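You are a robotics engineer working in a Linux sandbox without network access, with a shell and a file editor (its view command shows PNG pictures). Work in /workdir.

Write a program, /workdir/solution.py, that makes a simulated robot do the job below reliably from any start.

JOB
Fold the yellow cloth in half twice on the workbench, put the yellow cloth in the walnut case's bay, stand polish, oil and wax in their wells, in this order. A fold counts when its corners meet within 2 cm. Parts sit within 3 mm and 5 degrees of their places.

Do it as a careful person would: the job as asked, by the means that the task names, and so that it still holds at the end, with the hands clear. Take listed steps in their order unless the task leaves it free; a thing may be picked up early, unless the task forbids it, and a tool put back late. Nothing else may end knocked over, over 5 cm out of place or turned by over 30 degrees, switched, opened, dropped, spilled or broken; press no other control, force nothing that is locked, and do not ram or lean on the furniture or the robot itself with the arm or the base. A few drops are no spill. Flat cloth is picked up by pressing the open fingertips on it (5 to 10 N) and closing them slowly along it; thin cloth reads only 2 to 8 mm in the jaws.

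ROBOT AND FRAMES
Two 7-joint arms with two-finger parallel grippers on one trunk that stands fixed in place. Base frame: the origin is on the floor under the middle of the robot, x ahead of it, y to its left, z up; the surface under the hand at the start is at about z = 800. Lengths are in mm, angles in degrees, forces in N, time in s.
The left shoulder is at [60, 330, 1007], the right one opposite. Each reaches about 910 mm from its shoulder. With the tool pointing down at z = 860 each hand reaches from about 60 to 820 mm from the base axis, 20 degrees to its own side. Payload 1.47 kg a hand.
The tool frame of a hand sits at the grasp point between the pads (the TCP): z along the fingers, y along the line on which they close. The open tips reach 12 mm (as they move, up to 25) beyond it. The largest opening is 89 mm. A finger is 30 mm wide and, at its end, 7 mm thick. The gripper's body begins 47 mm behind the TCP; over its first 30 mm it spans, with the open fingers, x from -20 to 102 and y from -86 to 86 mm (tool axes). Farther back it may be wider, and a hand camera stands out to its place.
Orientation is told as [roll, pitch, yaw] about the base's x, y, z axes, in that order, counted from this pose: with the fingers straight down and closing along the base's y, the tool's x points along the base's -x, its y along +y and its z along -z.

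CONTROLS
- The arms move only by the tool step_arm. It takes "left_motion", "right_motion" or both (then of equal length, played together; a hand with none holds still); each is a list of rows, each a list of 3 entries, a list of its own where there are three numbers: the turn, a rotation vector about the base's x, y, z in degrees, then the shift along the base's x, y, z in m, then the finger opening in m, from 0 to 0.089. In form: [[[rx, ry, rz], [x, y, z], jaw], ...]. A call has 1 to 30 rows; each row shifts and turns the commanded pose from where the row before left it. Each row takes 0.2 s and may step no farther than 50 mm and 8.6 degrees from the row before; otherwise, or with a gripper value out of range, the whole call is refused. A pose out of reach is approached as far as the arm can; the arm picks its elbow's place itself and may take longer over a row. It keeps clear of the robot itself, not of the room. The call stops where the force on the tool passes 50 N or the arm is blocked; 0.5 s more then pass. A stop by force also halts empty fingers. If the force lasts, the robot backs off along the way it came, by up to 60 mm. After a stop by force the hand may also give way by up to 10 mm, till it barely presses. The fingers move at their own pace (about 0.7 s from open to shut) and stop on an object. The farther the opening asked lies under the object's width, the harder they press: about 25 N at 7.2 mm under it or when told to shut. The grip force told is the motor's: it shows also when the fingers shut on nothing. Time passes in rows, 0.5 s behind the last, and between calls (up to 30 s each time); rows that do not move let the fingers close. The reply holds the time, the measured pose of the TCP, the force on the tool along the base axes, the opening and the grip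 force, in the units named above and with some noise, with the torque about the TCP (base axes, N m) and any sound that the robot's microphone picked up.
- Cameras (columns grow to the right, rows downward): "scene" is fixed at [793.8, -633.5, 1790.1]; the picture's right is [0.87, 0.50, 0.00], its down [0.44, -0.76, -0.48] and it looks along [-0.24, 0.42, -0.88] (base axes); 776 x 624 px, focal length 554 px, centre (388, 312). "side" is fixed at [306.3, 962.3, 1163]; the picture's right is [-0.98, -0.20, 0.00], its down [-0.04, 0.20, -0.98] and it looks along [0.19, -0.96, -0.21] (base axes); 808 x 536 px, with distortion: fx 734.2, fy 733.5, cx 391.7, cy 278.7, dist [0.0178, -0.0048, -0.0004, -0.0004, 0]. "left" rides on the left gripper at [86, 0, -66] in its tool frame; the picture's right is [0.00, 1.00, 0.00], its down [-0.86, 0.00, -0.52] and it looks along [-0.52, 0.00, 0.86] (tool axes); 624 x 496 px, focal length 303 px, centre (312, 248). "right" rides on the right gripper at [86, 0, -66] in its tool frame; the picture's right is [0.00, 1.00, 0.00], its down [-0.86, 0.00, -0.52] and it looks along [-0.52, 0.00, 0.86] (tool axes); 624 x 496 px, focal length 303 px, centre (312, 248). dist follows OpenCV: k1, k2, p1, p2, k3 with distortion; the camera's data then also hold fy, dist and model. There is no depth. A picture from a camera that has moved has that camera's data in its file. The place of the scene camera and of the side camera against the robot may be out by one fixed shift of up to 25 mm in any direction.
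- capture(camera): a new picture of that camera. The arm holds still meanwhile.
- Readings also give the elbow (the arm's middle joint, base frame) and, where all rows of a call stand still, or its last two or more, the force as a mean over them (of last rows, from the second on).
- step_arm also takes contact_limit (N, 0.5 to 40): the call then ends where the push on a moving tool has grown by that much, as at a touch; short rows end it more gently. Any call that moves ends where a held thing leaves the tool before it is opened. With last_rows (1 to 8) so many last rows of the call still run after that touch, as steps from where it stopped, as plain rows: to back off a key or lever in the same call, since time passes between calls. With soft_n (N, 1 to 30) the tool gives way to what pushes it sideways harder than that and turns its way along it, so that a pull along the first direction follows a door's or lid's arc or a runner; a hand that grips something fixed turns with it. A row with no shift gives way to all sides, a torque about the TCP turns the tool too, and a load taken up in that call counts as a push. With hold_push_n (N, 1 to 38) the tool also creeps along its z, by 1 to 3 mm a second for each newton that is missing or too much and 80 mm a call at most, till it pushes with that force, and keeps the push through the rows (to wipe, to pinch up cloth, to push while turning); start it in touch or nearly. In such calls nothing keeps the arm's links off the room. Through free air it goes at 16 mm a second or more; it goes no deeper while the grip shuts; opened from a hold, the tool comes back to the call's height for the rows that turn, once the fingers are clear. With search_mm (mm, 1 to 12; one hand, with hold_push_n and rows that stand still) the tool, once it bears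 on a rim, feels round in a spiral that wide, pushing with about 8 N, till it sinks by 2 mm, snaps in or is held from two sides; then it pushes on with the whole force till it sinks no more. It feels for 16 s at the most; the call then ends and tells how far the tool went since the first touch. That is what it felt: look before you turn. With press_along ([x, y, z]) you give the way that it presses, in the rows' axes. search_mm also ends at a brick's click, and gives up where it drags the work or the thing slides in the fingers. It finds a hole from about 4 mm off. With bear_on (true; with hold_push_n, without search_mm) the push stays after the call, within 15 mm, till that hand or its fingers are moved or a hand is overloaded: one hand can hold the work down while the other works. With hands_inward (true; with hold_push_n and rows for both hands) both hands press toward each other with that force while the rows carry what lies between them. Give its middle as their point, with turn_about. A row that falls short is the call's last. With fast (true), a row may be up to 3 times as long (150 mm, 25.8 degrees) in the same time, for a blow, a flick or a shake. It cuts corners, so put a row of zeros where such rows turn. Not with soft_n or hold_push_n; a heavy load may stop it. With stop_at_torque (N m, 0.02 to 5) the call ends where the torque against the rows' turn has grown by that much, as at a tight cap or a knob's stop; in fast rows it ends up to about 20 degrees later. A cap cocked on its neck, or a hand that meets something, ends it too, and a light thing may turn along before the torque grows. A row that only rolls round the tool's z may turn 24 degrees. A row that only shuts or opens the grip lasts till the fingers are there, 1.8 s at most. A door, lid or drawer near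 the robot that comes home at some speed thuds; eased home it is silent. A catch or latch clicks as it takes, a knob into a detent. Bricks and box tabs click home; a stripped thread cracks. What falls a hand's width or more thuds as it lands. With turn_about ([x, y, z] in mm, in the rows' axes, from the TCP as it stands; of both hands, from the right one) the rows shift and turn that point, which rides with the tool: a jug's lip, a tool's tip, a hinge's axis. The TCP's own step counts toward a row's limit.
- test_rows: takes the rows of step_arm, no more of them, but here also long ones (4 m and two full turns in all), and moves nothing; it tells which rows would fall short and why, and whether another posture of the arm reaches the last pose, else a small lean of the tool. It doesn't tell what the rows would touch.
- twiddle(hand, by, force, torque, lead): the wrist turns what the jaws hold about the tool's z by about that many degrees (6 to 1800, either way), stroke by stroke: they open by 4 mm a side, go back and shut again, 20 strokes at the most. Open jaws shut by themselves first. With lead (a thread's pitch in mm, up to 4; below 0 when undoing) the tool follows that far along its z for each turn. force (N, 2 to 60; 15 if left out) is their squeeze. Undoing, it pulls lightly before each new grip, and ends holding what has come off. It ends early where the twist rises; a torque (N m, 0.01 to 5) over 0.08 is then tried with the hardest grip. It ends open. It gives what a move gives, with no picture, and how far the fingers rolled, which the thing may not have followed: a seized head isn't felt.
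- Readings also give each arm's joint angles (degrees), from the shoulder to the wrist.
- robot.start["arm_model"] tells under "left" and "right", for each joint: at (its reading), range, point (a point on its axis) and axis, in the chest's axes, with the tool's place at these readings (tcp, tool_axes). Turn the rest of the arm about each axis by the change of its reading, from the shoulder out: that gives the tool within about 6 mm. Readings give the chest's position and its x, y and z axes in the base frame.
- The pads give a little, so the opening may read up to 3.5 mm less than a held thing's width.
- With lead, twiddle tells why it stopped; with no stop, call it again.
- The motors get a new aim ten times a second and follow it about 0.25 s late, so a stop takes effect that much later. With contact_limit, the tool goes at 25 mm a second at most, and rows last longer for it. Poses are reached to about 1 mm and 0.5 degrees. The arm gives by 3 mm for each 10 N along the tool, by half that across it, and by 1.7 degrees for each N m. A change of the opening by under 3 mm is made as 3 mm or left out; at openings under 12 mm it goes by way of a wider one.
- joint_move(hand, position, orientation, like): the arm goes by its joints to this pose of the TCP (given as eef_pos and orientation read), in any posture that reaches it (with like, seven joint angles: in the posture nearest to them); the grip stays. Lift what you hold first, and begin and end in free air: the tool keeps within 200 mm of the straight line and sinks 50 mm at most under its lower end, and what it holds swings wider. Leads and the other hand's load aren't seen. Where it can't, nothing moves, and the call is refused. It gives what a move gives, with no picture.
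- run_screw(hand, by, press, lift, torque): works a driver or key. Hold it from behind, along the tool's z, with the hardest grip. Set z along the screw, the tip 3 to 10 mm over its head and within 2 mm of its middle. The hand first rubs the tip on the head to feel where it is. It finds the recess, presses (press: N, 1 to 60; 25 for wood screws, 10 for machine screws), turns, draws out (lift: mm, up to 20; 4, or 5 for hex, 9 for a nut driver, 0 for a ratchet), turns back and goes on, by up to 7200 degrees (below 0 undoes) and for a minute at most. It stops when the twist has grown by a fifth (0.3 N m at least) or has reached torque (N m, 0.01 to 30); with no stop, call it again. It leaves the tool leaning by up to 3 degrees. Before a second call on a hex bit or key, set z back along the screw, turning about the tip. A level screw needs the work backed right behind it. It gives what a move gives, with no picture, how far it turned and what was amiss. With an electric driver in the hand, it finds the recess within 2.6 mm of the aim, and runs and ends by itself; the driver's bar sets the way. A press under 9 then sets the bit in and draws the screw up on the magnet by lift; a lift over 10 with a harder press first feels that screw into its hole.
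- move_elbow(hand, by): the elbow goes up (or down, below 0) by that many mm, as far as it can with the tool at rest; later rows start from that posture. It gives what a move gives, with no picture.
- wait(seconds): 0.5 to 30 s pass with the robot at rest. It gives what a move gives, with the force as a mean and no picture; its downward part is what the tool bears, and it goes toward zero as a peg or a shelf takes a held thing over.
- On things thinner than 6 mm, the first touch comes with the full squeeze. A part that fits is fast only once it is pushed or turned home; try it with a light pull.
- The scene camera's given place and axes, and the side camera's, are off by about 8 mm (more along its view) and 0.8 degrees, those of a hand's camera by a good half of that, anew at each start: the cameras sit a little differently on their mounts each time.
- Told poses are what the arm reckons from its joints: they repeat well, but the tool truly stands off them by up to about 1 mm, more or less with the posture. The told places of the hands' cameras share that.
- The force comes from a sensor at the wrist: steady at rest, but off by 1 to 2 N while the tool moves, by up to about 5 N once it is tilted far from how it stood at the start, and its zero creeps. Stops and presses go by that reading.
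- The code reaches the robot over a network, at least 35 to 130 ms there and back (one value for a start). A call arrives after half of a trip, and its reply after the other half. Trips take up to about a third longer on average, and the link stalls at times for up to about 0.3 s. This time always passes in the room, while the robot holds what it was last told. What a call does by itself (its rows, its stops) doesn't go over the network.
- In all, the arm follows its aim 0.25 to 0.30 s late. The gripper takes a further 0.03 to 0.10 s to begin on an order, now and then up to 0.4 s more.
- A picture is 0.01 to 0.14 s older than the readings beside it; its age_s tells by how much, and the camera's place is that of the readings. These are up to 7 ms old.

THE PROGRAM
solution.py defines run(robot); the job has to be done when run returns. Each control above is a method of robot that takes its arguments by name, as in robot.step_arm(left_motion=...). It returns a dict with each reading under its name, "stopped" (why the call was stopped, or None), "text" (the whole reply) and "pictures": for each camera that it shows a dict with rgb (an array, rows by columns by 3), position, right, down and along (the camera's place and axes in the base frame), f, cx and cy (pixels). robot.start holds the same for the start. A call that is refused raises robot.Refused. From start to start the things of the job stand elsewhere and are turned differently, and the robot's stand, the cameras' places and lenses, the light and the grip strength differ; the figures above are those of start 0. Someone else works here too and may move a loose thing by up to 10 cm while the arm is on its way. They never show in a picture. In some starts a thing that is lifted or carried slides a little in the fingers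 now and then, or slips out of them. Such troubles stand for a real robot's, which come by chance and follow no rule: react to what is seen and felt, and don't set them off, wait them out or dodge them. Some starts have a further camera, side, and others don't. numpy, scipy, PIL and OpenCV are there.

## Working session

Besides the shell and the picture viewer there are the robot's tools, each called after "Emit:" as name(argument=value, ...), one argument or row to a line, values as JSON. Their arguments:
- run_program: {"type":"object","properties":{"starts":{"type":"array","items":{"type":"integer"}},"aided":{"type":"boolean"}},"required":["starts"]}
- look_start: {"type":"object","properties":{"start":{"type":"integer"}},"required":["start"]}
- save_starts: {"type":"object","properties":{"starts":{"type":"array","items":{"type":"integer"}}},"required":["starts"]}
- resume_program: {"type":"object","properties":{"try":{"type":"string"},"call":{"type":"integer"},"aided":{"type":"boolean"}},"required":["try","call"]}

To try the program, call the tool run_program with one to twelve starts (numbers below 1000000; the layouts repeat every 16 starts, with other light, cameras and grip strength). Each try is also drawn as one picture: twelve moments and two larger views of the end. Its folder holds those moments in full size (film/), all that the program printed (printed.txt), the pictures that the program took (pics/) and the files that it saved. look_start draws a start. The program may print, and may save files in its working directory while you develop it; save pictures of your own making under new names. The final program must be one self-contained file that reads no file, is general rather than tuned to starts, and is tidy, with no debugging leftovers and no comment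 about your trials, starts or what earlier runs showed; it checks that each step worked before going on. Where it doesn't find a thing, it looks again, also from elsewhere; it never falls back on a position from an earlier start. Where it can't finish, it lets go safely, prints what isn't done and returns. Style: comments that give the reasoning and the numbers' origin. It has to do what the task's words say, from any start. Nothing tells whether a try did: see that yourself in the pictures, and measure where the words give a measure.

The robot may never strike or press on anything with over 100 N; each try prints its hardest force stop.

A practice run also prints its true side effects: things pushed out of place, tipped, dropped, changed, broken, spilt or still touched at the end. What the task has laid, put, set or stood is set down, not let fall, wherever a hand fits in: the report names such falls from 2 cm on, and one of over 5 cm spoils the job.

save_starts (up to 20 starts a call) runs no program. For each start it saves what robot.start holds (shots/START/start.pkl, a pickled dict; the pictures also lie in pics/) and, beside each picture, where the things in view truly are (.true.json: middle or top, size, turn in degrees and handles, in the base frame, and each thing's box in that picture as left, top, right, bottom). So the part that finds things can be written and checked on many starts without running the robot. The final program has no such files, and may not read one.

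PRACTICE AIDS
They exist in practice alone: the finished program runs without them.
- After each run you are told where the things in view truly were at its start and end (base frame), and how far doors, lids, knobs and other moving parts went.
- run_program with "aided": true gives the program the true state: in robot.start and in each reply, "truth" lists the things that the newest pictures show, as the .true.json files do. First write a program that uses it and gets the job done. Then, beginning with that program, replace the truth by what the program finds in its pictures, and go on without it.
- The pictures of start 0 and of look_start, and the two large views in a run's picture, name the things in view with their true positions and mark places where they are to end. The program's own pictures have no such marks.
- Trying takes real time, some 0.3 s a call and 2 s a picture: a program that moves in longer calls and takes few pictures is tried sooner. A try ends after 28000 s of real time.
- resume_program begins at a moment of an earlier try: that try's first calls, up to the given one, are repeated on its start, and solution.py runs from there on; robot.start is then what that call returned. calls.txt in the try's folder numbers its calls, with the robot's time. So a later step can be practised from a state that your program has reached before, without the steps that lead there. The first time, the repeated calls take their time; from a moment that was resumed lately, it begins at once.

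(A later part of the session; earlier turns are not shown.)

View /workdir/v/a.png

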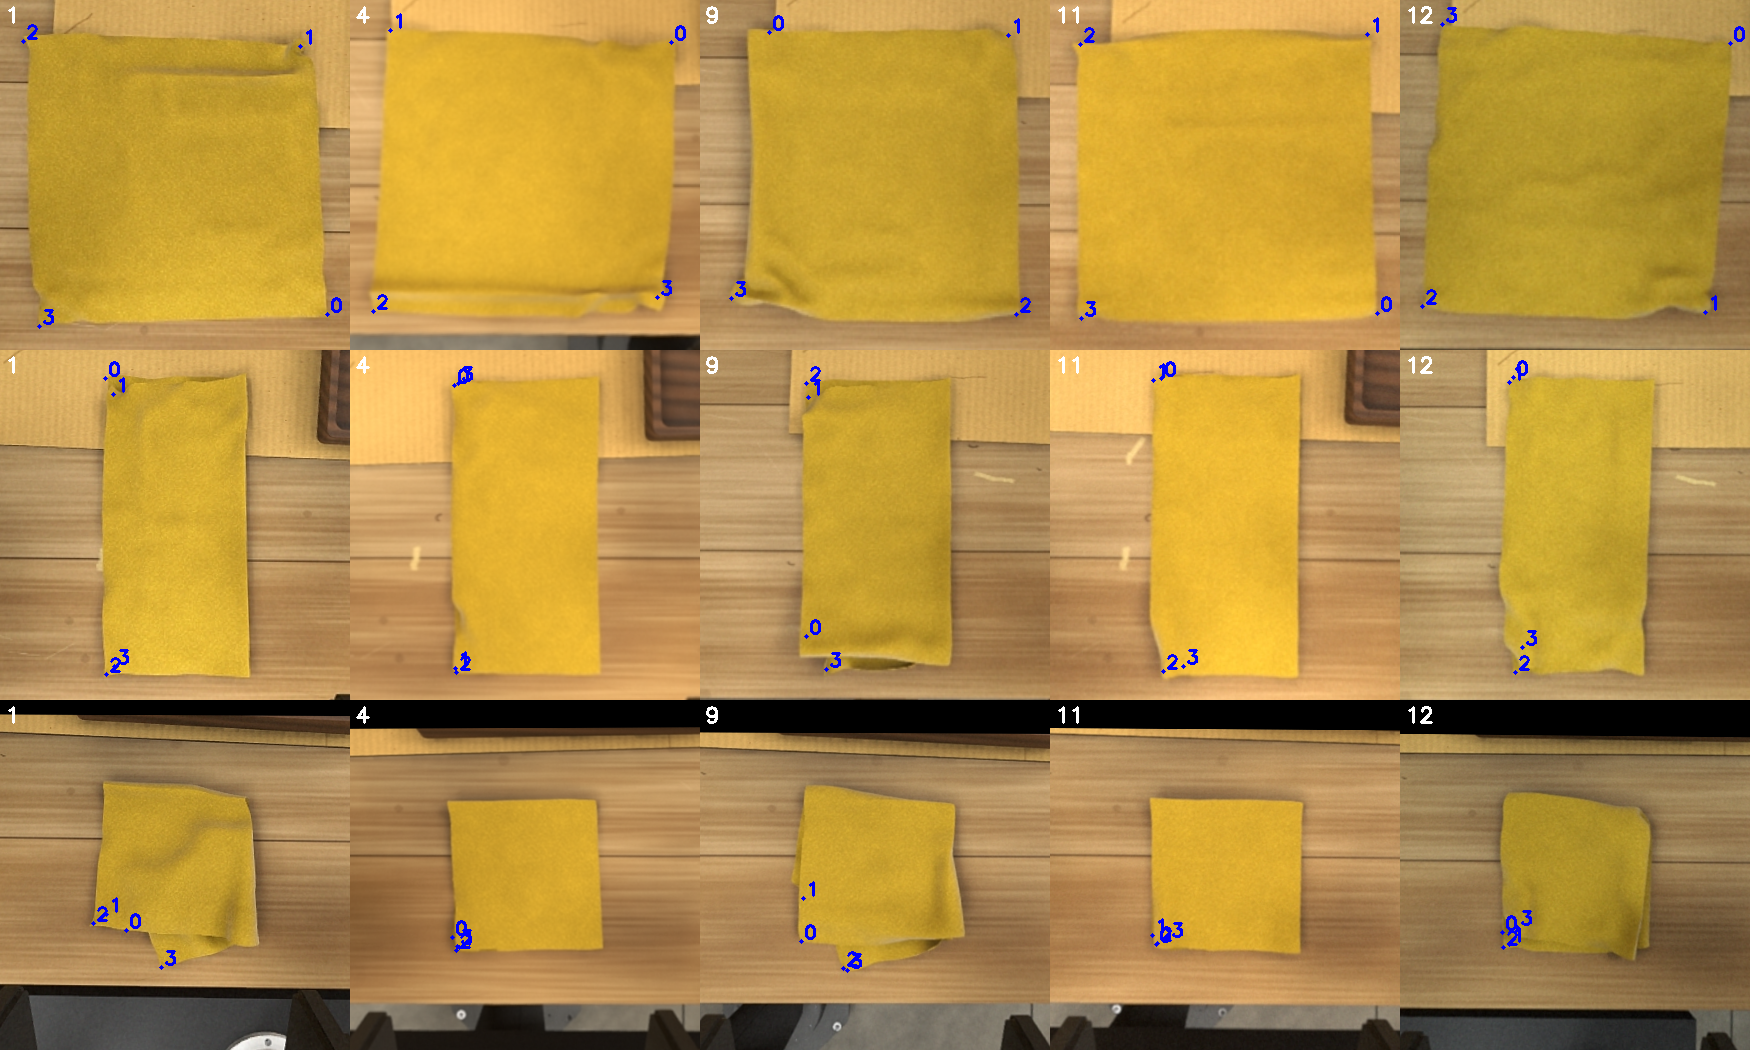

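```bash
cd /workdir && cat mk.sh && cat parts/a_core.py && cat parts/dev.py parts/dev2.py
```

```text
#!/bin/bash
# mk.sh experiment.py ["extra code"]
( cat parts/a_core.py parts/dev.py parts/dev2.py parts/c_see.py parts/d_rigid.py parts/e_shop.py parts/f_cloth.py parts/g_*.py 2>/dev/null; echo "$2"; cat $1 ) > solution.py; python3 -m pyflakes solution.py 2>/dev/null | grep -v imported; python3 -c "import ast;ast.parse(open('solution.py').read())"
import itertools
import re
from collections import namedtuple

import cv2
import numpy as np
from scipy.ndimage import gaussian_filter1d, minimum_filter1d
from scipy.optimize import least_squares
from scipy.spatial.transform import Rotation

HANDS = ("left", "right")
SHOULDER = {"left": np.array([60.0, 330.0, 1007.0]), "right": np.array([60.0, -330.0, 1007.0])}
DOWN = np.diag([-1.0, 1.0, -1.0])   # tool axes at roll = pitch = yaw = 0
UP = np.array([0.0, 0.0, 1.0])
CAMERA = np.array([86.0, 0.0, -66.0])
OPEN = 89.0
TIP = 25.0          # the nearly shut fingertips lie this far beyond the TCP
BENCH = 800.0
CLOTH = 289.0
# The case's own frame: first along its length toward the wells, then away from the robot.
CASE, BAY, BAY_MIDDLE = np.array([284.0, 200.0]), np.array([190.0, 184.0]), np.array([-40.0, 0.0])
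CASE_TOP, CASE_FLOOR = 832.0, 812.0
Part = namedtuple("Part", "name width height cap well seat")
PARTS = (Part("polish", 35.0, 100.0, 19.3, 37.4, (99.3, 67.7)),
         Part("oil", 27.0, 85.0, 19.3, 29.4, (99.3, 9.7)),
         Part("wax", 48.0, 37.0, 47.3, 50.5, (99.3, -60.3)))


def vec(*values):
    return np.array(values, float)


def unit(v):
    return v / max(np.linalg.norm(v), 1e-9)


def at(xy, z):
    return vec(xy[0], xy[1], z)


def heading(v):
    return float(np.degrees(np.arctan2(v[1], v[0])))


def direction(degrees):
    return vec(np.cos(np.radians(degrees)), np.sin(np.radians(degrees)))


def left_of(v):
    return vec(-v[1], v[0])


def wrap(degrees, period=360.0):
    return (degrees + period / 2) % period - period / 2


def euler(roll, pitch, yaw):
    return Rotation.from_euler("xyz", [roll, pitch, yaw], degrees=True).as_matrix() @ DOWN


def turn(rotvec):
    return Rotation.from_rotvec(rotvec, degrees=True).as_matrix()


def turn_between(a, b):
    return Rotation.from_matrix(b @ a.T).as_rotvec(degrees=True)


def stretch(hand, p, axes):
    """Distance from the shoulder to the wrist. By the arm model the wrist lies 247 mm behind
    the TCP and 76 mm beside the tool's axis, and at most 649 mm from the shoulder."""
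    back = p - 247 * axes[:, 2] - SHOULDER[hand]
    along = back @ axes[:, 2]
    return np.hypot(along, np.linalg.norm(back - along * axes[:, 2]) - 76)


def leaned(hand, p, axes):
    """The tool's axes, leaned away from the shoulder just enough to keep p in easy reach."""
    out = unit((p - SHOULDER[hand])[:2])
    hinge = vec(out[1], -out[0], 0)
    low, high = 0.0, 70.0
    if stretch(hand, p, axes) <= 630:
        return axes
    for _ in range(10):
        middle = (low + high) / 2
        if stretch(hand, p, turn(hinge * middle) @ axes) > 630:
            low = middle
        else:
            high = middle
    return turn(hinge * high) @ axes


def azimuth(hand, p):
    return heading(np.asarray(p)[:2] - SHOULDER[hand][:2])


class Arms:
    """Moves the two hands through way points and keeps the newest readings.

    A hand's aim is the array x, y, z, roll, pitch, yaw, jaw. The yaw is not wrapped: the last
    joint's stop lies where the yaw equals the hand's azimuth from its shoulder, so yaws are kept
    between that and a full turn more, and a move never winds through the stop."""
    FIELDS = {"roll": 3, "pitch": 4, "yaw": 5, "jaw": 6}

    def __init__(self, robot):
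        self.robot, self.now = robot, robot.start
        self.aim, self.sent, self.left_over = {}, {}, {}
        for hand in HANDS:
            p, (roll, pitch, yaw) = self.position(hand), self.now[hand + "_orientation"]
            joint = self.now[hand + "_joint angles"][6] * (1 if hand == "left" else -1)
            guess = azimuth(hand, p) + 180 + joint
            jaw = 0.0 if self.width(hand) < 12 else min(OPEN, self.width(hand))
            self.aim[hand] = vec(*p, roll, pitch, guess + wrap(yaw - guess), jaw)
            self.sent[hand] = (p, self.axes(hand))

    def position(self, hand):
        return vec(*self.now[hand + "_eef_pos"])

    def axes(self, hand):
        return euler(*self.now[hand + "_orientation"])

    def force(self, hand):
        return vec(*self.now[hand + "_force"])

    def width(self, hand):
        return self.now[hand + "_gripper_width"]

    def way(self, hand, points):
        aims = [self.aim[hand].copy()]
        for point in points:
            aim = aims[-1].copy()
            if "p" in point:
                aim[:3] = point["p"]
            if "z" in point:
                aim[2] = point["z"]
            for name, index in self.FIELDS.items():
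                aim[index] = point.get(name, aim[index])
            aims.append(aim)
        return aims

    @staticmethod
    def pose(hand, aim):
        return aim[:3].copy(), leaned(hand, aim[:3], euler(*aim[3:6]))

    def leg(self, hand, start, a, b, count):
        """Poses and openings of `count` even rows from aim a to aim b; the hand is at `start`."""
        first = self.pose(hand, a)
        shift, twist = start[0] - first[0], turn_between(first[1], start[1])
        steps = []
        for t in np.arange(1, count + 1) / count:
            aim = a + (b - a) * t
            p, axes = self.pose(hand, aim)
            steps.append((p + shift * (1 - t), turn(twist * (1 - t)) @ axes, aim))
        return steps

    @staticmethod
    def rows(start, steps):
        rows, (p, axes) = [], start
        for q, new, aim in steps:
            rows.append([turn_between(axes, new).tolist(), ((q - p) / 1000).tolist(),
                         float(np.clip(aim[6], 0, OPEN)) / 1000])
            p, axes = q, new
        return rows

    def move(self, plan, pace=48.0, spin=8.4, **options):
        """plan: {hand: [way point, ...]}, the hands' way points being reached together. A way
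        point names what changes (p, z, roll, pitch, yaw, jaw) and may set its own pace (mm a row)
        or least number of rows. Returns why the move stopped, or None. `left_over` then holds the
        way points that were not reached."""
        legs = max(len(points) for points in plan.values())
        plan = {hand: list(points) + [{}] * (legs - len(points)) for hand, points in plan.items()}
        aims = {hand: self.way(hand, points) for hand, points in plan.items()}
        steps, ends = {hand: [] for hand in plan}, []
        for k in range(legs):
            count = max(points[k].get("rows", 1) for points in plan.values())
            longest = min(points[k].get("pace", pace) for points in plan.values())
            starts = {hand: steps[hand][-1][:2] if k else self.sent[hand] for hand in plan}
            while True:
                new = {hand: self.leg(hand, starts[hand], aims[hand][k], aims[hand][k + 1], count)
                       for hand in plan}
                excess = max(max(np.linalg.norm(row[0]) / spin, 1000 * np.linalg.norm(row[1]) / longest)
                             for hand in plan for row in self.rows(starts[hand], new[hand]))
                if excess <= 1.0001:
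                    break
                count = max(count + 1, int(count * excess))
            for hand in plan:
                steps[hand] += new[hand]
            ends.append(count + (ends[-1] if ends else 0))
        rows = {hand: self.rows(self.sent[hand], steps[hand]) for hand in plan}
        stopped, done = None, ends[-1]
        for first in range(0, ends[-1], 30):
            self.now = self.robot.step_arm(
                **{hand + "_motion": rows[hand][first:first + 30] for hand in plan}, **options)
            stopped = self.now["stopped"]
            if stopped:
                row = re.search(r"row (\d+)", stopped)
                done = min(first + int(row.group(1)), ends[-1]) if row else first + 1
                break
        reached = int(np.searchsorted(ends, done))
        self.left_over = {hand: [dict(point, p=aim[:3], **{name: aim[i] for name, i in self.FIELDS.items()})
                                 for point, aim in zip(plan[hand][reached:], aims[hand][reached + 1:])]
                          for hand in plan}
        for hand in plan:
            *self.sent[hand], self.aim[hand] = steps[hand][done - 1]
            # After a stop, or short of a pose, the robot counts on from where the tool is. Under
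            # load the tool stands off its order by up to 0.3 mm for each newton.
            slack = 2.0 + 0.5 * np.linalg.norm(self.force(hand))
            astray = np.linalg.norm(self.position(hand) - self.sent[hand][0]) > slack
            askew = np.linalg.norm(turn_between(self.axes(hand), self.sent[hand][1])) > slack * 0.6
            if "hold_push_n" in options and not stopped:
                self.aim[hand][2] = self.sent[hand][0][2] = self.position(hand)[2] - 0.6 * options["hold_push_n"]
            elif stopped or astray or askew:
                self.sent[hand] = (self.position(hand), self.axes(hand))
                self.aim[hand][:3] = self.position(hand)
        return stopped

    def travel(self, plan):
        """A move through free air that goes on where a hand falls short or loses its load.
        Tells whether the hands arrived."""
        goals = {hand: self.pose(hand, self.way(hand, points)[-1]) for hand, points in plan.items()}
        for _ in range(4):
            stopped = self.move(plan)
            if stopped and "left the tool" not in stopped:
                return False
            if not stopped and all(np.linalg.norm(self.position(hand) - p) < 3.5
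                                   and np.linalg.norm(turn_between(self.axes(hand), axes)) < 2.5
                                   for hand, (p, axes) in goals.items()):
                return True
            plan = self.left_over
        return False

    def yaw_for(self, hand, p, yaw, period=180.0, prefer=None):
        """Of the yaws that equal `yaw` up to `period`, the one nearest to `prefer` (the present
        one if not given) among those at least 20 degrees off the last joint's stop."""
        middle = azimuth(hand, p) + 180
        prefer = self.aim[hand][5] if prefer is None else prefer
        options = middle + wrap(yaw - middle, period) + period * np.arange(-360 // period, 360 // period + 1)
        return float(min(options, key=lambda y: (max(abs(y - middle), 160), abs(y - prefer))))


class View:
    """A picture with its camera; maps between pixels and points of the base frame."""

    def __init__(self, picture, correction=None):
        self.picture, self.rgb = picture, np.ascontiguousarray(picture["rgb"])
        self.origin = np.array(picture["position"], float)
        self.axes = np.array([picture[k] for k in ("right", "down", "along")], float).T
        self.matrix = np.array([[picture["f"], 0, picture["cx"]],
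                                [0, picture.get("fy", picture["f"]), picture["cy"]], [0, 0, 1]], float)
        self.dist = np.array(picture.get("dist", np.zeros(5)), float)
        if correction is not None:
            self.origin = self.origin + self.axes @ correction[:3]
            self.axes = self.axes @ turn(correction[3:6])

    def pixels(self, points):
        local = (np.asarray(points, float) - self.origin) @ self.axes
        depth = np.maximum(local[..., 2], 1e-3)
        x, y = local[..., 0] / depth, local[..., 1] / depth
        k1, k2, p1, p2, k3 = self.dist
        r2 = np.minimum(x * x + y * y, 4.0)
        gain = 1 + r2 * (k1 + r2 * (k2 + r2 * k3))
        x, y = (x * gain + 2 * p1 * x * y + p2 * (r2 + 2 * x * x),
                y * gain + p1 * (r2 + 2 * y * y) + 2 * p2 * x * y)
        return np.stack([x, y], -1) * np.diag(self.matrix)[:2] + self.matrix[:2, 2]

    def rays(self, pixels):
        flat = cv2.undistortPoints(np.asarray(pixels, float).reshape(-1, 1, 2), self.matrix, self.dist)
        return np.c_[flat[:, 0], np.ones(len(flat))] @ self.axes.T

    def hidden(self):
        """The pixels that a hand's own open fingers and body cover: what is dark and joined to
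        the picture's lower rim, and the lowest rows."""
        rows = len(self.rgb)
        dark = (cv2.GaussianBlur(self.rgb, (0, 0), 1.5).max(2) < 0.42 * np.percentile(self.rgb.max(2), 80))
        dark[:rows // 2] = False
        dark[int(0.88 * rows):] = True
        _, labels = cv2.connectedComponents(dark.astype(np.uint8))
        return cv2.dilate((labels == labels[-1, 0]).astype(np.uint8), np.ones((5, 5))) > 0

    def clear(self):
        """1 where the picture shows the room, away from its rim and the hand; else 0."""
        return cv2.erode((~self.hidden()).astype(np.float32), np.ones((7, 7)), borderValue=0)

    def on_plane(self, pixels, z):
        rays = self.rays(pixels)
        return self.origin[:2] + rays[:, :2] * ((z - self.origin[2]) / rays[:, 2])[:, None]


class Grid:
    """A map of a level rectangle, seen from above with x up and y to the left."""

    def __init__(self, centre, half, step=1.0):
        half = np.broadcast_to(half, 2)
        self.top, self.step = np.asarray(centre, float)[:2] + half, step
        self.shape = tuple((2 * half / step).astype(int) + 1)

    def places(self, cells):
        """Base x, y of (column, row) cells."""
        return self.top - np.asarray(cells, float)[..., ::-1] * self.step

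    def cells(self, places):
        return ((self.top - np.asarray(places, float)[..., :2]) / self.step)[..., ::-1]

    def all_places(self):
        return self.places(np.stack(np.meshgrid(np.arange(self.shape[1]), np.arange(self.shape[0])), -1))

    def draw(self, view, z, image=None):
        """The view's picture, or an image of its size, as it falls on the plane at height z."""
        places = self.all_places()
        pixels = view.pixels(np.dstack([places, np.full(self.shape, z)])).astype(np.float32)
        return cv2.remap(view.rgb if image is None else image, pixels[..., 0], pixels[..., 1], cv2.INTER_LINEAR)


import time as _time
_LOG=open('log.txt','w')
def log(*a):
    print(*[np.round(x,1).tolist() if isinstance(x,np.ndarray) else (round(float(x),2) if isinstance(x,(float,np.floating)) else x) for x in a],file=_LOG,flush=True)
class Spy:
    def __init__(s,r):
        s.r=r; s.start=r.start; s.Refused=r.Refused; s.T={}; s.n=0; s.note(r.start)
    def note(s,r):
        for x in r.get('truth',[]) or []: s.T[x['name']]=x
    def corners(s): return np.array(s.T['yellow cloth']['own_corners'])
    def __getattr__(s,name):
        f=getattr(s.r,name)
        def call(**kw):
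            t=_time.time(); l=f(**kw); s.n+=1; s.note(l)
            if name=='capture':
                c=[x for x in l.get('truth',[]) or [] if x['name']=='yellow cloth']
                log('#%d cap'%s.n,kw['camera'],*([np.array(c[0]['own_corners']).astype(int).tolist(),c[0]['lies_open'],c[0]['top_z']] if c else []))
            elif 'time' in l:
                hs=[h for h in HANDS if h+'_motion' in kw or kw.get('hand')==h] or HANDS
                extra=[x[:150] for x in l['text'].split('\n') if not x.startswith(('left','right','time','chest','stopped'))]
                log('#%d t=%.1f(%.0fs)'%(s.n,l['time'],_time.time()-t),*['%s%s %s F%s w%.1f g%.0f|'%(h[0],l[h+'_eef_pos'],[int(round(v)) for v in l[h+'_orientation']],l[h+'_force'],l[h+'_gripper_width'],l[h+'_grasp_force']) for h in hs],(l['stopped'] or '')[:90],*extra)
            return l
        return call
_SHOTS=[0]; SPY=[None]
def shot(view,found,z=803):
    G=Grid(rectangle(found)[0],215); im=G.draw(view,z)[:,:,::-1].copy()
    try:
        C=SPY[0].corners()
        for i,q in enumerate(C): cv2.putText(im,str(i),tuple(G.cells(q).astype(int)+[3,-3]),0,0.6,(255,0,0),2); cv2.circle(im,tuple(G.cells(q).astype(int)),2,(255,0,0),-1)
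        log('  dist',*['%d%d:%d'%(i,j,np.linalg.norm(C[i]-C[j])) for i in range(4) for j in range(i) if np.linalg.norm(C[i]-C[j])<110])
    except KeyError: pass
    cv2.putText(im,'#%d'%SPY[0].n,(5,425),0,0.7,(255,255,255),2)
    cv2.imwrite('L%02d.png'%_SHOTS[0],im); _SHOTS[0]+=1
def variants(robot,**options):
    import zlib
    rng=np.random.default_rng(zlib.crc32(robot.start['pictures']['scene']['rgb'].tobytes()))
    V.update({k:v[rng.integers(len(v))] for k,v in options.items()}); log('V',V)
V={}
```

```bash
cd /workdir && cat parts/c_see.py parts/d_rigid.py parts/e_shop.py
```

```text
def mask_of(condition, close=0, clean=0):
    mask = condition.astype(np.uint8)
    for size, operation in ((close, cv2.MORPH_CLOSE), (clean, cv2.MORPH_OPEN)):
        if size:
            mask = cv2.morphologyEx(mask, operation, cv2.getStructuringElement(cv2.MORPH_ELLIPSE, (size, size)))
    return mask


def outlines(grid, mask):
    """The outlines of a mask's patches in the base frame, largest first."""
    found = cv2.findContours(mask, cv2.RETR_EXTERNAL, cv2.CHAIN_APPROX_NONE)[0]
    return [grid.places(c[:, 0]) for c in sorted(found, key=cv2.contourArea, reverse=True)]


def area(outline):
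    return cv2.contourArea(outline.astype(np.float32))


def rectangle(outline):
    """Middle, direction of the long side, length and width of the tightest rectangle."""
    middle, (length, width), angle = cv2.minAreaRect(outline.astype(np.float32))
    if length < width:
        length, width, angle = width, length, angle + 90
    return vec(*middle), direction(angle), length, width


def log_colours(view):
    return np.log(cv2.GaussianBlur(view.rgb.astype(np.float32), (0, 0), 0.8) + 4)


def woody(view):
    """Pixels of bare bench or cardboard: bright, and far redder than blue, unlike the floor."""
    red, _, blue = np.moveaxis(log_colours(view), 2, 0)
    return (red - blue > 0.38) & (red > np.percentile(red, 75) - 0.75)


def front_edge(view):
    """The x of the bench's front edge in a view from above that looks back at the robot."""
    grid = Grid((330, view.origin[1]), (260, 110), 2.0)
    wood = grid.draw(view, BENCH, woody(view).astype(np.float32)).mean(1)
    return float(grid.top[0] - grid.step * np.argmax(np.cumsum(wood - 0.4)))


def yellowness(view):
    """By this index the cloth lies about 0.7 above wood and 0.5 above cardboard, whatever the
    brightness; taking off the wood's value removes the camera's colour cast. Green things score
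    high too, but are far less red than wood, while the cloth is just as red."""
    red, green, blue = np.moveaxis(log_colours(view), 2, 0)
    yellow, wood = 3 * green - 2 * red - blue, woody(view)
    if not wood.any():
        return np.zeros_like(yellow)
    plausible = (green > np.log(30)) & (red - green > np.median((red - green)[wood]) - 0.17)
    return np.where(plausible, yellow - np.percentile(yellow[wood], 30), 0).astype(np.float32)


def cloth_outline(view, centre, z=BENCH + 3):
    """The outline of the yellow cloth near `centre`, and whether all of it is in view."""
    grid = Grid(centre, 420)
    found = outlines(grid, mask_of(grid.draw(view, z, yellowness(view)) > 0.39, close=7, clean=3))
    if not found or area(found[0]) < 5000:
        return None, False
    cells = grid.cells(found[0]).round().astype(int)
    seen = grid.draw(view, z, view.clear())[cells[:, 1], cells[:, 0]]
    return found[0], bool(seen.all() and 0 < cells.min() and cells.max() < grid.shape[0] - 1)


def evenly(outline):
    """The outline anticlockwise, smoothed, with a point at each millimetre."""
    if cv2.contourArea(outline.astype(np.float32), oriented=True) < 0:
        outline = outline[::-1]
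    smooth = gaussian_filter1d(outline, 1.5, axis=0, mode="wrap")
    closed = np.vstack([smooth, smooth[:1]])
    run = np.r_[0, np.cumsum(np.linalg.norm(np.diff(closed, axis=0), axis=1))]
    return np.stack([np.interp(np.arange(int(run[-1])), run, closed[:, k]) for k in (0, 1)], 1)


def line_through(points):
    """A point and the direction (from first to last) of the best line, and its worst miss."""
    dx, dy, x, y = cv2.fitLine(points.astype(np.float32), cv2.DIST_L1, 0, 0.01, 0.01).ravel()
    along = vec(dx, dy) * (1 if (points[-1] - points[0]) @ vec(dx, dy) > 0 else -1)
    return vec(x, y), along, float(np.abs((points - vec(x, y)) @ left_of(along)).max())


def crossing(a, b):
    turned = a[1] @ left_of(b[1])
    return a[0] + a[1] * ((b[0] - a[0]) @ left_of(b[1])) / (turned if abs(turned) > 1e-3 else 1e-3)


Tip = namedtuple("Tip", "index place inward angle square")


def tips(rim):
    """Where an even outline juts out. `square` (0 to 1) tells how much a tip looks like one of
    the cloth's own corners: a sharp right angle between two straight hems."""
    count = len(rim)
    before, after = np.roll(rim, 24, 0) - rim, np.roll(rim, -24, 0) - rim
    opening = np.degrees(np.arctan2(after[:, 0] * before[:, 1] - after[:, 1] * before[:, 0],
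                                    np.sum(after * before, 1))) % 360
    found = []
    for i in np.flatnonzero((opening == minimum_filter1d(opening, 45, mode="wrap")) & (opening < 145)):
        arms = [line_through(rim[(i + sign * np.arange(6, 42)) % count]) for sign in (1, -1)]
        angle = np.degrees(np.arccos(np.clip(arms[0][1] @ arms[1][1], -1, 1)))
        blunt = np.linalg.norm(crossing(*arms) - rim[i])
        square = np.exp(-((angle - 90) / 16) ** 2 - (max(arms[0][2], arms[1][2]) / 4.5) ** 2
                        - (max(blunt - 2.5, 0) / 5) ** 2)
        found.append(Tip(i, rim[i], unit(unit(before[i]) + unit(after[i])), angle, square))
    return found


def bulge(rim, a, b):
    """How far the outline strays from the chord on its way from tip a to tip b."""
    stretch_of_rim = rim[(a.index + np.arange((b.index - a.index) % len(rim) + 1)) % len(rim)]
    return float(np.abs((stretch_of_rim - a.place) @ left_of(unit(b.place - a.place))).max())


Side = namedtuple("Side", "start end outward wobble blunt")


def four_sides(rim):
    """The sides of a roughly rectangular outline, anticlockwise. `wobble` is the outline's worst
    miss of a side's middle part; `blunt` is how far it stays off the corners at both ends."""
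    middle, along, length, width = rectangle(rim)
    lines = []
    for k in range(4):
        outward = direction(heading(along) + 90 * k)
        depth, span = ((length, width), (width, length))[k % 2]
        ahead, aside = (rim - middle) @ outward, (rim - middle) @ left_of(outward)
        chosen = np.flatnonzero((ahead > depth / 4) & (np.abs(aside) < 0.36 * span))
        if len(chosen) < 10:
            return None
        lines.append(line_through(rim[chosen[np.argsort(aside[chosen])]]))
    corners = [crossing(lines[k - 1], lines[k]) for k in range(4)]
    blunt = [np.linalg.norm(rim - corner, axis=1).min() for corner in corners]
    return [Side(corners[k], corners[(k + 1) % 4], -left_of(lines[k][1]), lines[k][2],
                 (blunt[k], blunt[(k + 1) % 4])) for k in range(4)]


def circle(diameter, middle=(0.0, 0.0)):
    """An edge model: rows of x, y and the normal that points from dark to bright."""
    normals = direction(np.linspace(0, 360, int(1.5 * diameter), endpoint=False)).T
    return np.c_[middle + normals * diameter / 2, normals]


def box(size, middle=(0.0, 0.0)):
    sides = []
    for normal in (vec(1, 0), vec(0, 1), vec(-1, 0), vec(0, -1)):
        half = abs(left_of(normal) @ size) / 2 - 10       # short of the rounded corners
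        points = middle + normal * size / 2 + np.outer(np.arange(-half, half, 3.0), left_of(normal))
        sides.append(np.c_[points, np.tile(normal, (len(points), 1))])
    return np.vstack(sides)


def placed(model, pose):
    """An edge model, or a bare point, at the pose x, y, angle, scale."""
    spin = np.array([direction(pose[2]), direction(pose[2] + 90)])
    if np.ndim(model) == 1:
        return pose[3] * np.asarray(model) @ spin + pose[:2]
    return np.c_[pose[3] * model[:, :2] @ spin + pose[:2], model[:, 2:] @ spin]


def search(view, image, z, model, near, reach, step, angles, scales):
    """The pose within reach of `near` at which the image's edges agree best with the model's."""
    half = int(max(scales) * np.linalg.norm(model[:, :2], axis=1).max() / step) + 2
    grid = Grid(near, reach + half * step, step)
    drawn = cv2.GaussianBlur(grid.draw(view, z, image), (0, 0), 1.0)
    slope = -np.dstack(np.gradient(drawn))                # the grid's rows and columns run against x and y
    slope *= (grid.draw(view, z, view.clear()) / (np.linalg.norm(slope, axis=2) + 0.03))[..., None]
    best = []
    for angle, scale in itertools.product(angles, scales):
        turned = placed(model, vec(0, 0, angle, scale))
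        kernel = np.zeros((2 * half + 1, 2 * half + 1, 2), np.float32)
        np.add.at(kernel, tuple((half - turned[:, :2] / step).round().astype(int).T), turned[:, 2:])
        _, score, _, cell = cv2.minMaxLoc(cv2.matchTemplate(slope, kernel, cv2.TM_CCORR))
        best.append((score, *grid.places(np.add(cell, half)), angle, scale))
    return vec(*max(best)[1:])


Fit = namedtuple("Fit", "pose share model pixels")


def fit_edges(view, image, z, model, near, reach, step=1.0, angles=(0.0,), scales=(1.0,)):
    """Finds a model in the plane z and draws it onto the steepest rises within 3 mm. The fit
    holds the share of the model that then lies on an edge, those rows, and their pixels."""
    image = (image / np.percentile(np.abs(image), 75)).astype(np.float32)
    pose = search(view, image, z, model, near, reach, step, angles, scales)
    offsets, clear = np.linspace(-3, 3, 61), view.clear()
    for _ in range(3):
        edge = placed(model, pose)
        points = edge[:, None, :2] + edge[:, None, 2:] * offsets[:, None]
        pixels = view.pixels(np.dstack([points, np.full(points.shape[:2], z)])).astype(np.float32)
        rise = gaussian_filter1d(cv2.remap(image, pixels, None, cv2.INTER_CUBIC), 6, 1, order=1)
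        steepest = (np.arange(len(edge)), rise.argmax(1))
        found = (rise.max(1) > 0.0012) & cv2.remap(clear, pixels, None, cv2.INTER_NEAREST).all(1)

        def misses(new, start=pose):
            return np.r_[found * np.sum((points[steepest] - placed(model, new)[:, :2]) * edge[:, 2:], 1),
                         (new - start) * vec(0.1, 0.1, 0.3, 10)]

        pose = least_squares(misses, pose, loss="cauchy", f_scale=0.5, x_scale=vec(1, 1, 1, 0.01)).x
    found &= np.abs(misses(pose)[:-4]) < 1.0
    return Fit(pose, found.mean(), model[found], pixels[steepest][found])


def fit_case(view, near, reach, angles):
    """The case's outer rim, bay and wells are all darker inside, most clearly in red light.
    A camera that is off along its view sees the case up to 5 % too large or too small."""
    model = np.vstack([box(CASE), box(BAY, BAY_MIDDLE)] + [circle(part.well, part.seat) for part in PARTS])
    return fit_edges(view, view.rgb[..., 0], CASE_TOP, model, near, reach, 2.0, angles, (0.96, 1.0, 1.04))


def calibrate(views, fits):
    """Shift and turn of a hand camera on its mount (camera axes) with which all its views show
    the case in one place and at its true size; also that place."""
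    # The mount is off by about 5 mm (more along the view) and half a degree.
    spread = vec(5, 5, 10, 0.5, 0.5, 0.5)

    def misses(guess):
        gaps = []
        for view, fit in zip(views, fits):
            edge = placed(fit.model, vec(*guess[6:], 1))
            seen = View(view.picture, guess[:6]).on_plane(fit.pixels, CASE_TOP)
            gaps.append(np.sum((seen - edge[:, :2]) * edge[:, 2:], 1))
        return np.r_[np.concatenate(gaps) / 0.5, 3 * guess[:6] / spread]

    best = least_squares(misses, np.r_[np.zeros(6), fits[-1].pose[:3]], loss="soft_l1", x_scale="jac").x
    return best[:6], vec(*best[6:], 1)


class Unfinished(Exception):
    """A step could not be done; the message tells which."""


def eye(hand, target, distance, yaw=180.0):
    """The way point from which a hand's camera looks at `target` from as nearly straight above
    as the arm reaches. The part of its picture that the fingers leave free is centred 17 degrees
    off the tool's axis."""
    out = unit((target - SHOULDER[hand])[:2])
    for tilt in range(0, 61, 3):
        axes = turn(vec(out[1], -out[0], 0) * tilt) @ euler(0, 17, yaw)
        p = target - axes @ (CAMERA + distance * vec(-np.sin(np.radians(17)), 0, np.cos(np.radians(17))))
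        if stretch(hand, p, axes) < 625:
            break
    roll, pitch, turned = Rotation.from_matrix(axes @ DOWN).as_euler("xyz", degrees=True)
    return dict(p=p, roll=roll, pitch=pitch, yaw=yaw + wrap(turned - yaw), jaw=OPEN)


class Shop:
    """The arms, the hand cameras, and what they have found out about the bench and the case."""

    def __init__(self, robot):
        self.robot, self.arms = robot, Arms(robot)
        self.mounts = {hand: np.zeros(6) for hand in HANDS}
        self.case = self.front = None

    def view(self, hand):
        return View(self.robot.capture(camera=hand)["pictures"][hand], self.mounts[hand])

    def aside(self, hand, y):
        """A way point that keeps a hand out of the other one's way while that works at y."""
        y = max(y + 330, 200) if hand == "left" else np.clip(y - 450, -450, -200)
        return dict(p=vec(330, y, 1080), roll=0, pitch=0, yaw=self.arms.yaw_for(hand, (330, y), 0, 1))

    def look(self, hand, target, distance, yaw=180.0):
        other = HANDS[hand == "left"]
        plan = {hand: [eye(hand, target, distance, yaw)], other: [self.aside(other, target[1])]}
        self.arms.travel(plan)
        return self.view(hand)

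    def survey(self):
        """Finds the case, calibrates the right camera on it, and finds the bench's front edge."""
        # The right hand first comes in toward the trunk, clear of the machines on the bench.
        x, y, z = self.arms.position("right")
        self.arms.travel({"right": [dict(p=vec(min(x, 330), y, max(z, 1080)))]})
        for y in (-220, -380, 0, 200):
            view = self.look("right", vec(560, y, CASE_TOP), 430)
            fit = fit_case(view, (600, y), 230, np.arange(-120, -59, 3))
            if fit.share > 0.5:
                break
        else:
            raise Unfinished("the walnut case was not found")
        # Other yaws tell the mount's offsets from the case's place, other heights its tilt, and
        # other standpoints its roll.
        views, fits, pose = [view], [fit], fit.pose
        for spot, distance, yaw in (((-30, -50), 300, 90), ((-30, 50), 300, 270), ((60, 0), 260, 180)):
            view = self.look("right", at(placed(spot, pose), CASE_TOP), distance, yaw)
            fit = fit_case(view, pose, 110, pose[2] + np.arange(-6, 7, 2))
            if fit.share > 0.3 and np.linalg.norm(fit.pose[:2] - pose[:2]) < 20:
                views.append(view)
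                fits.append(fit)
        self.mounts["right"], self.case = calibrate(views, fits)
        self.front = front_edge(View(views[0].picture, self.mounts["right"]))
        log('survey', len(views), self.mounts['right'], self.case, self.front, [round(f.share, 2) for f in fits])  #D
```

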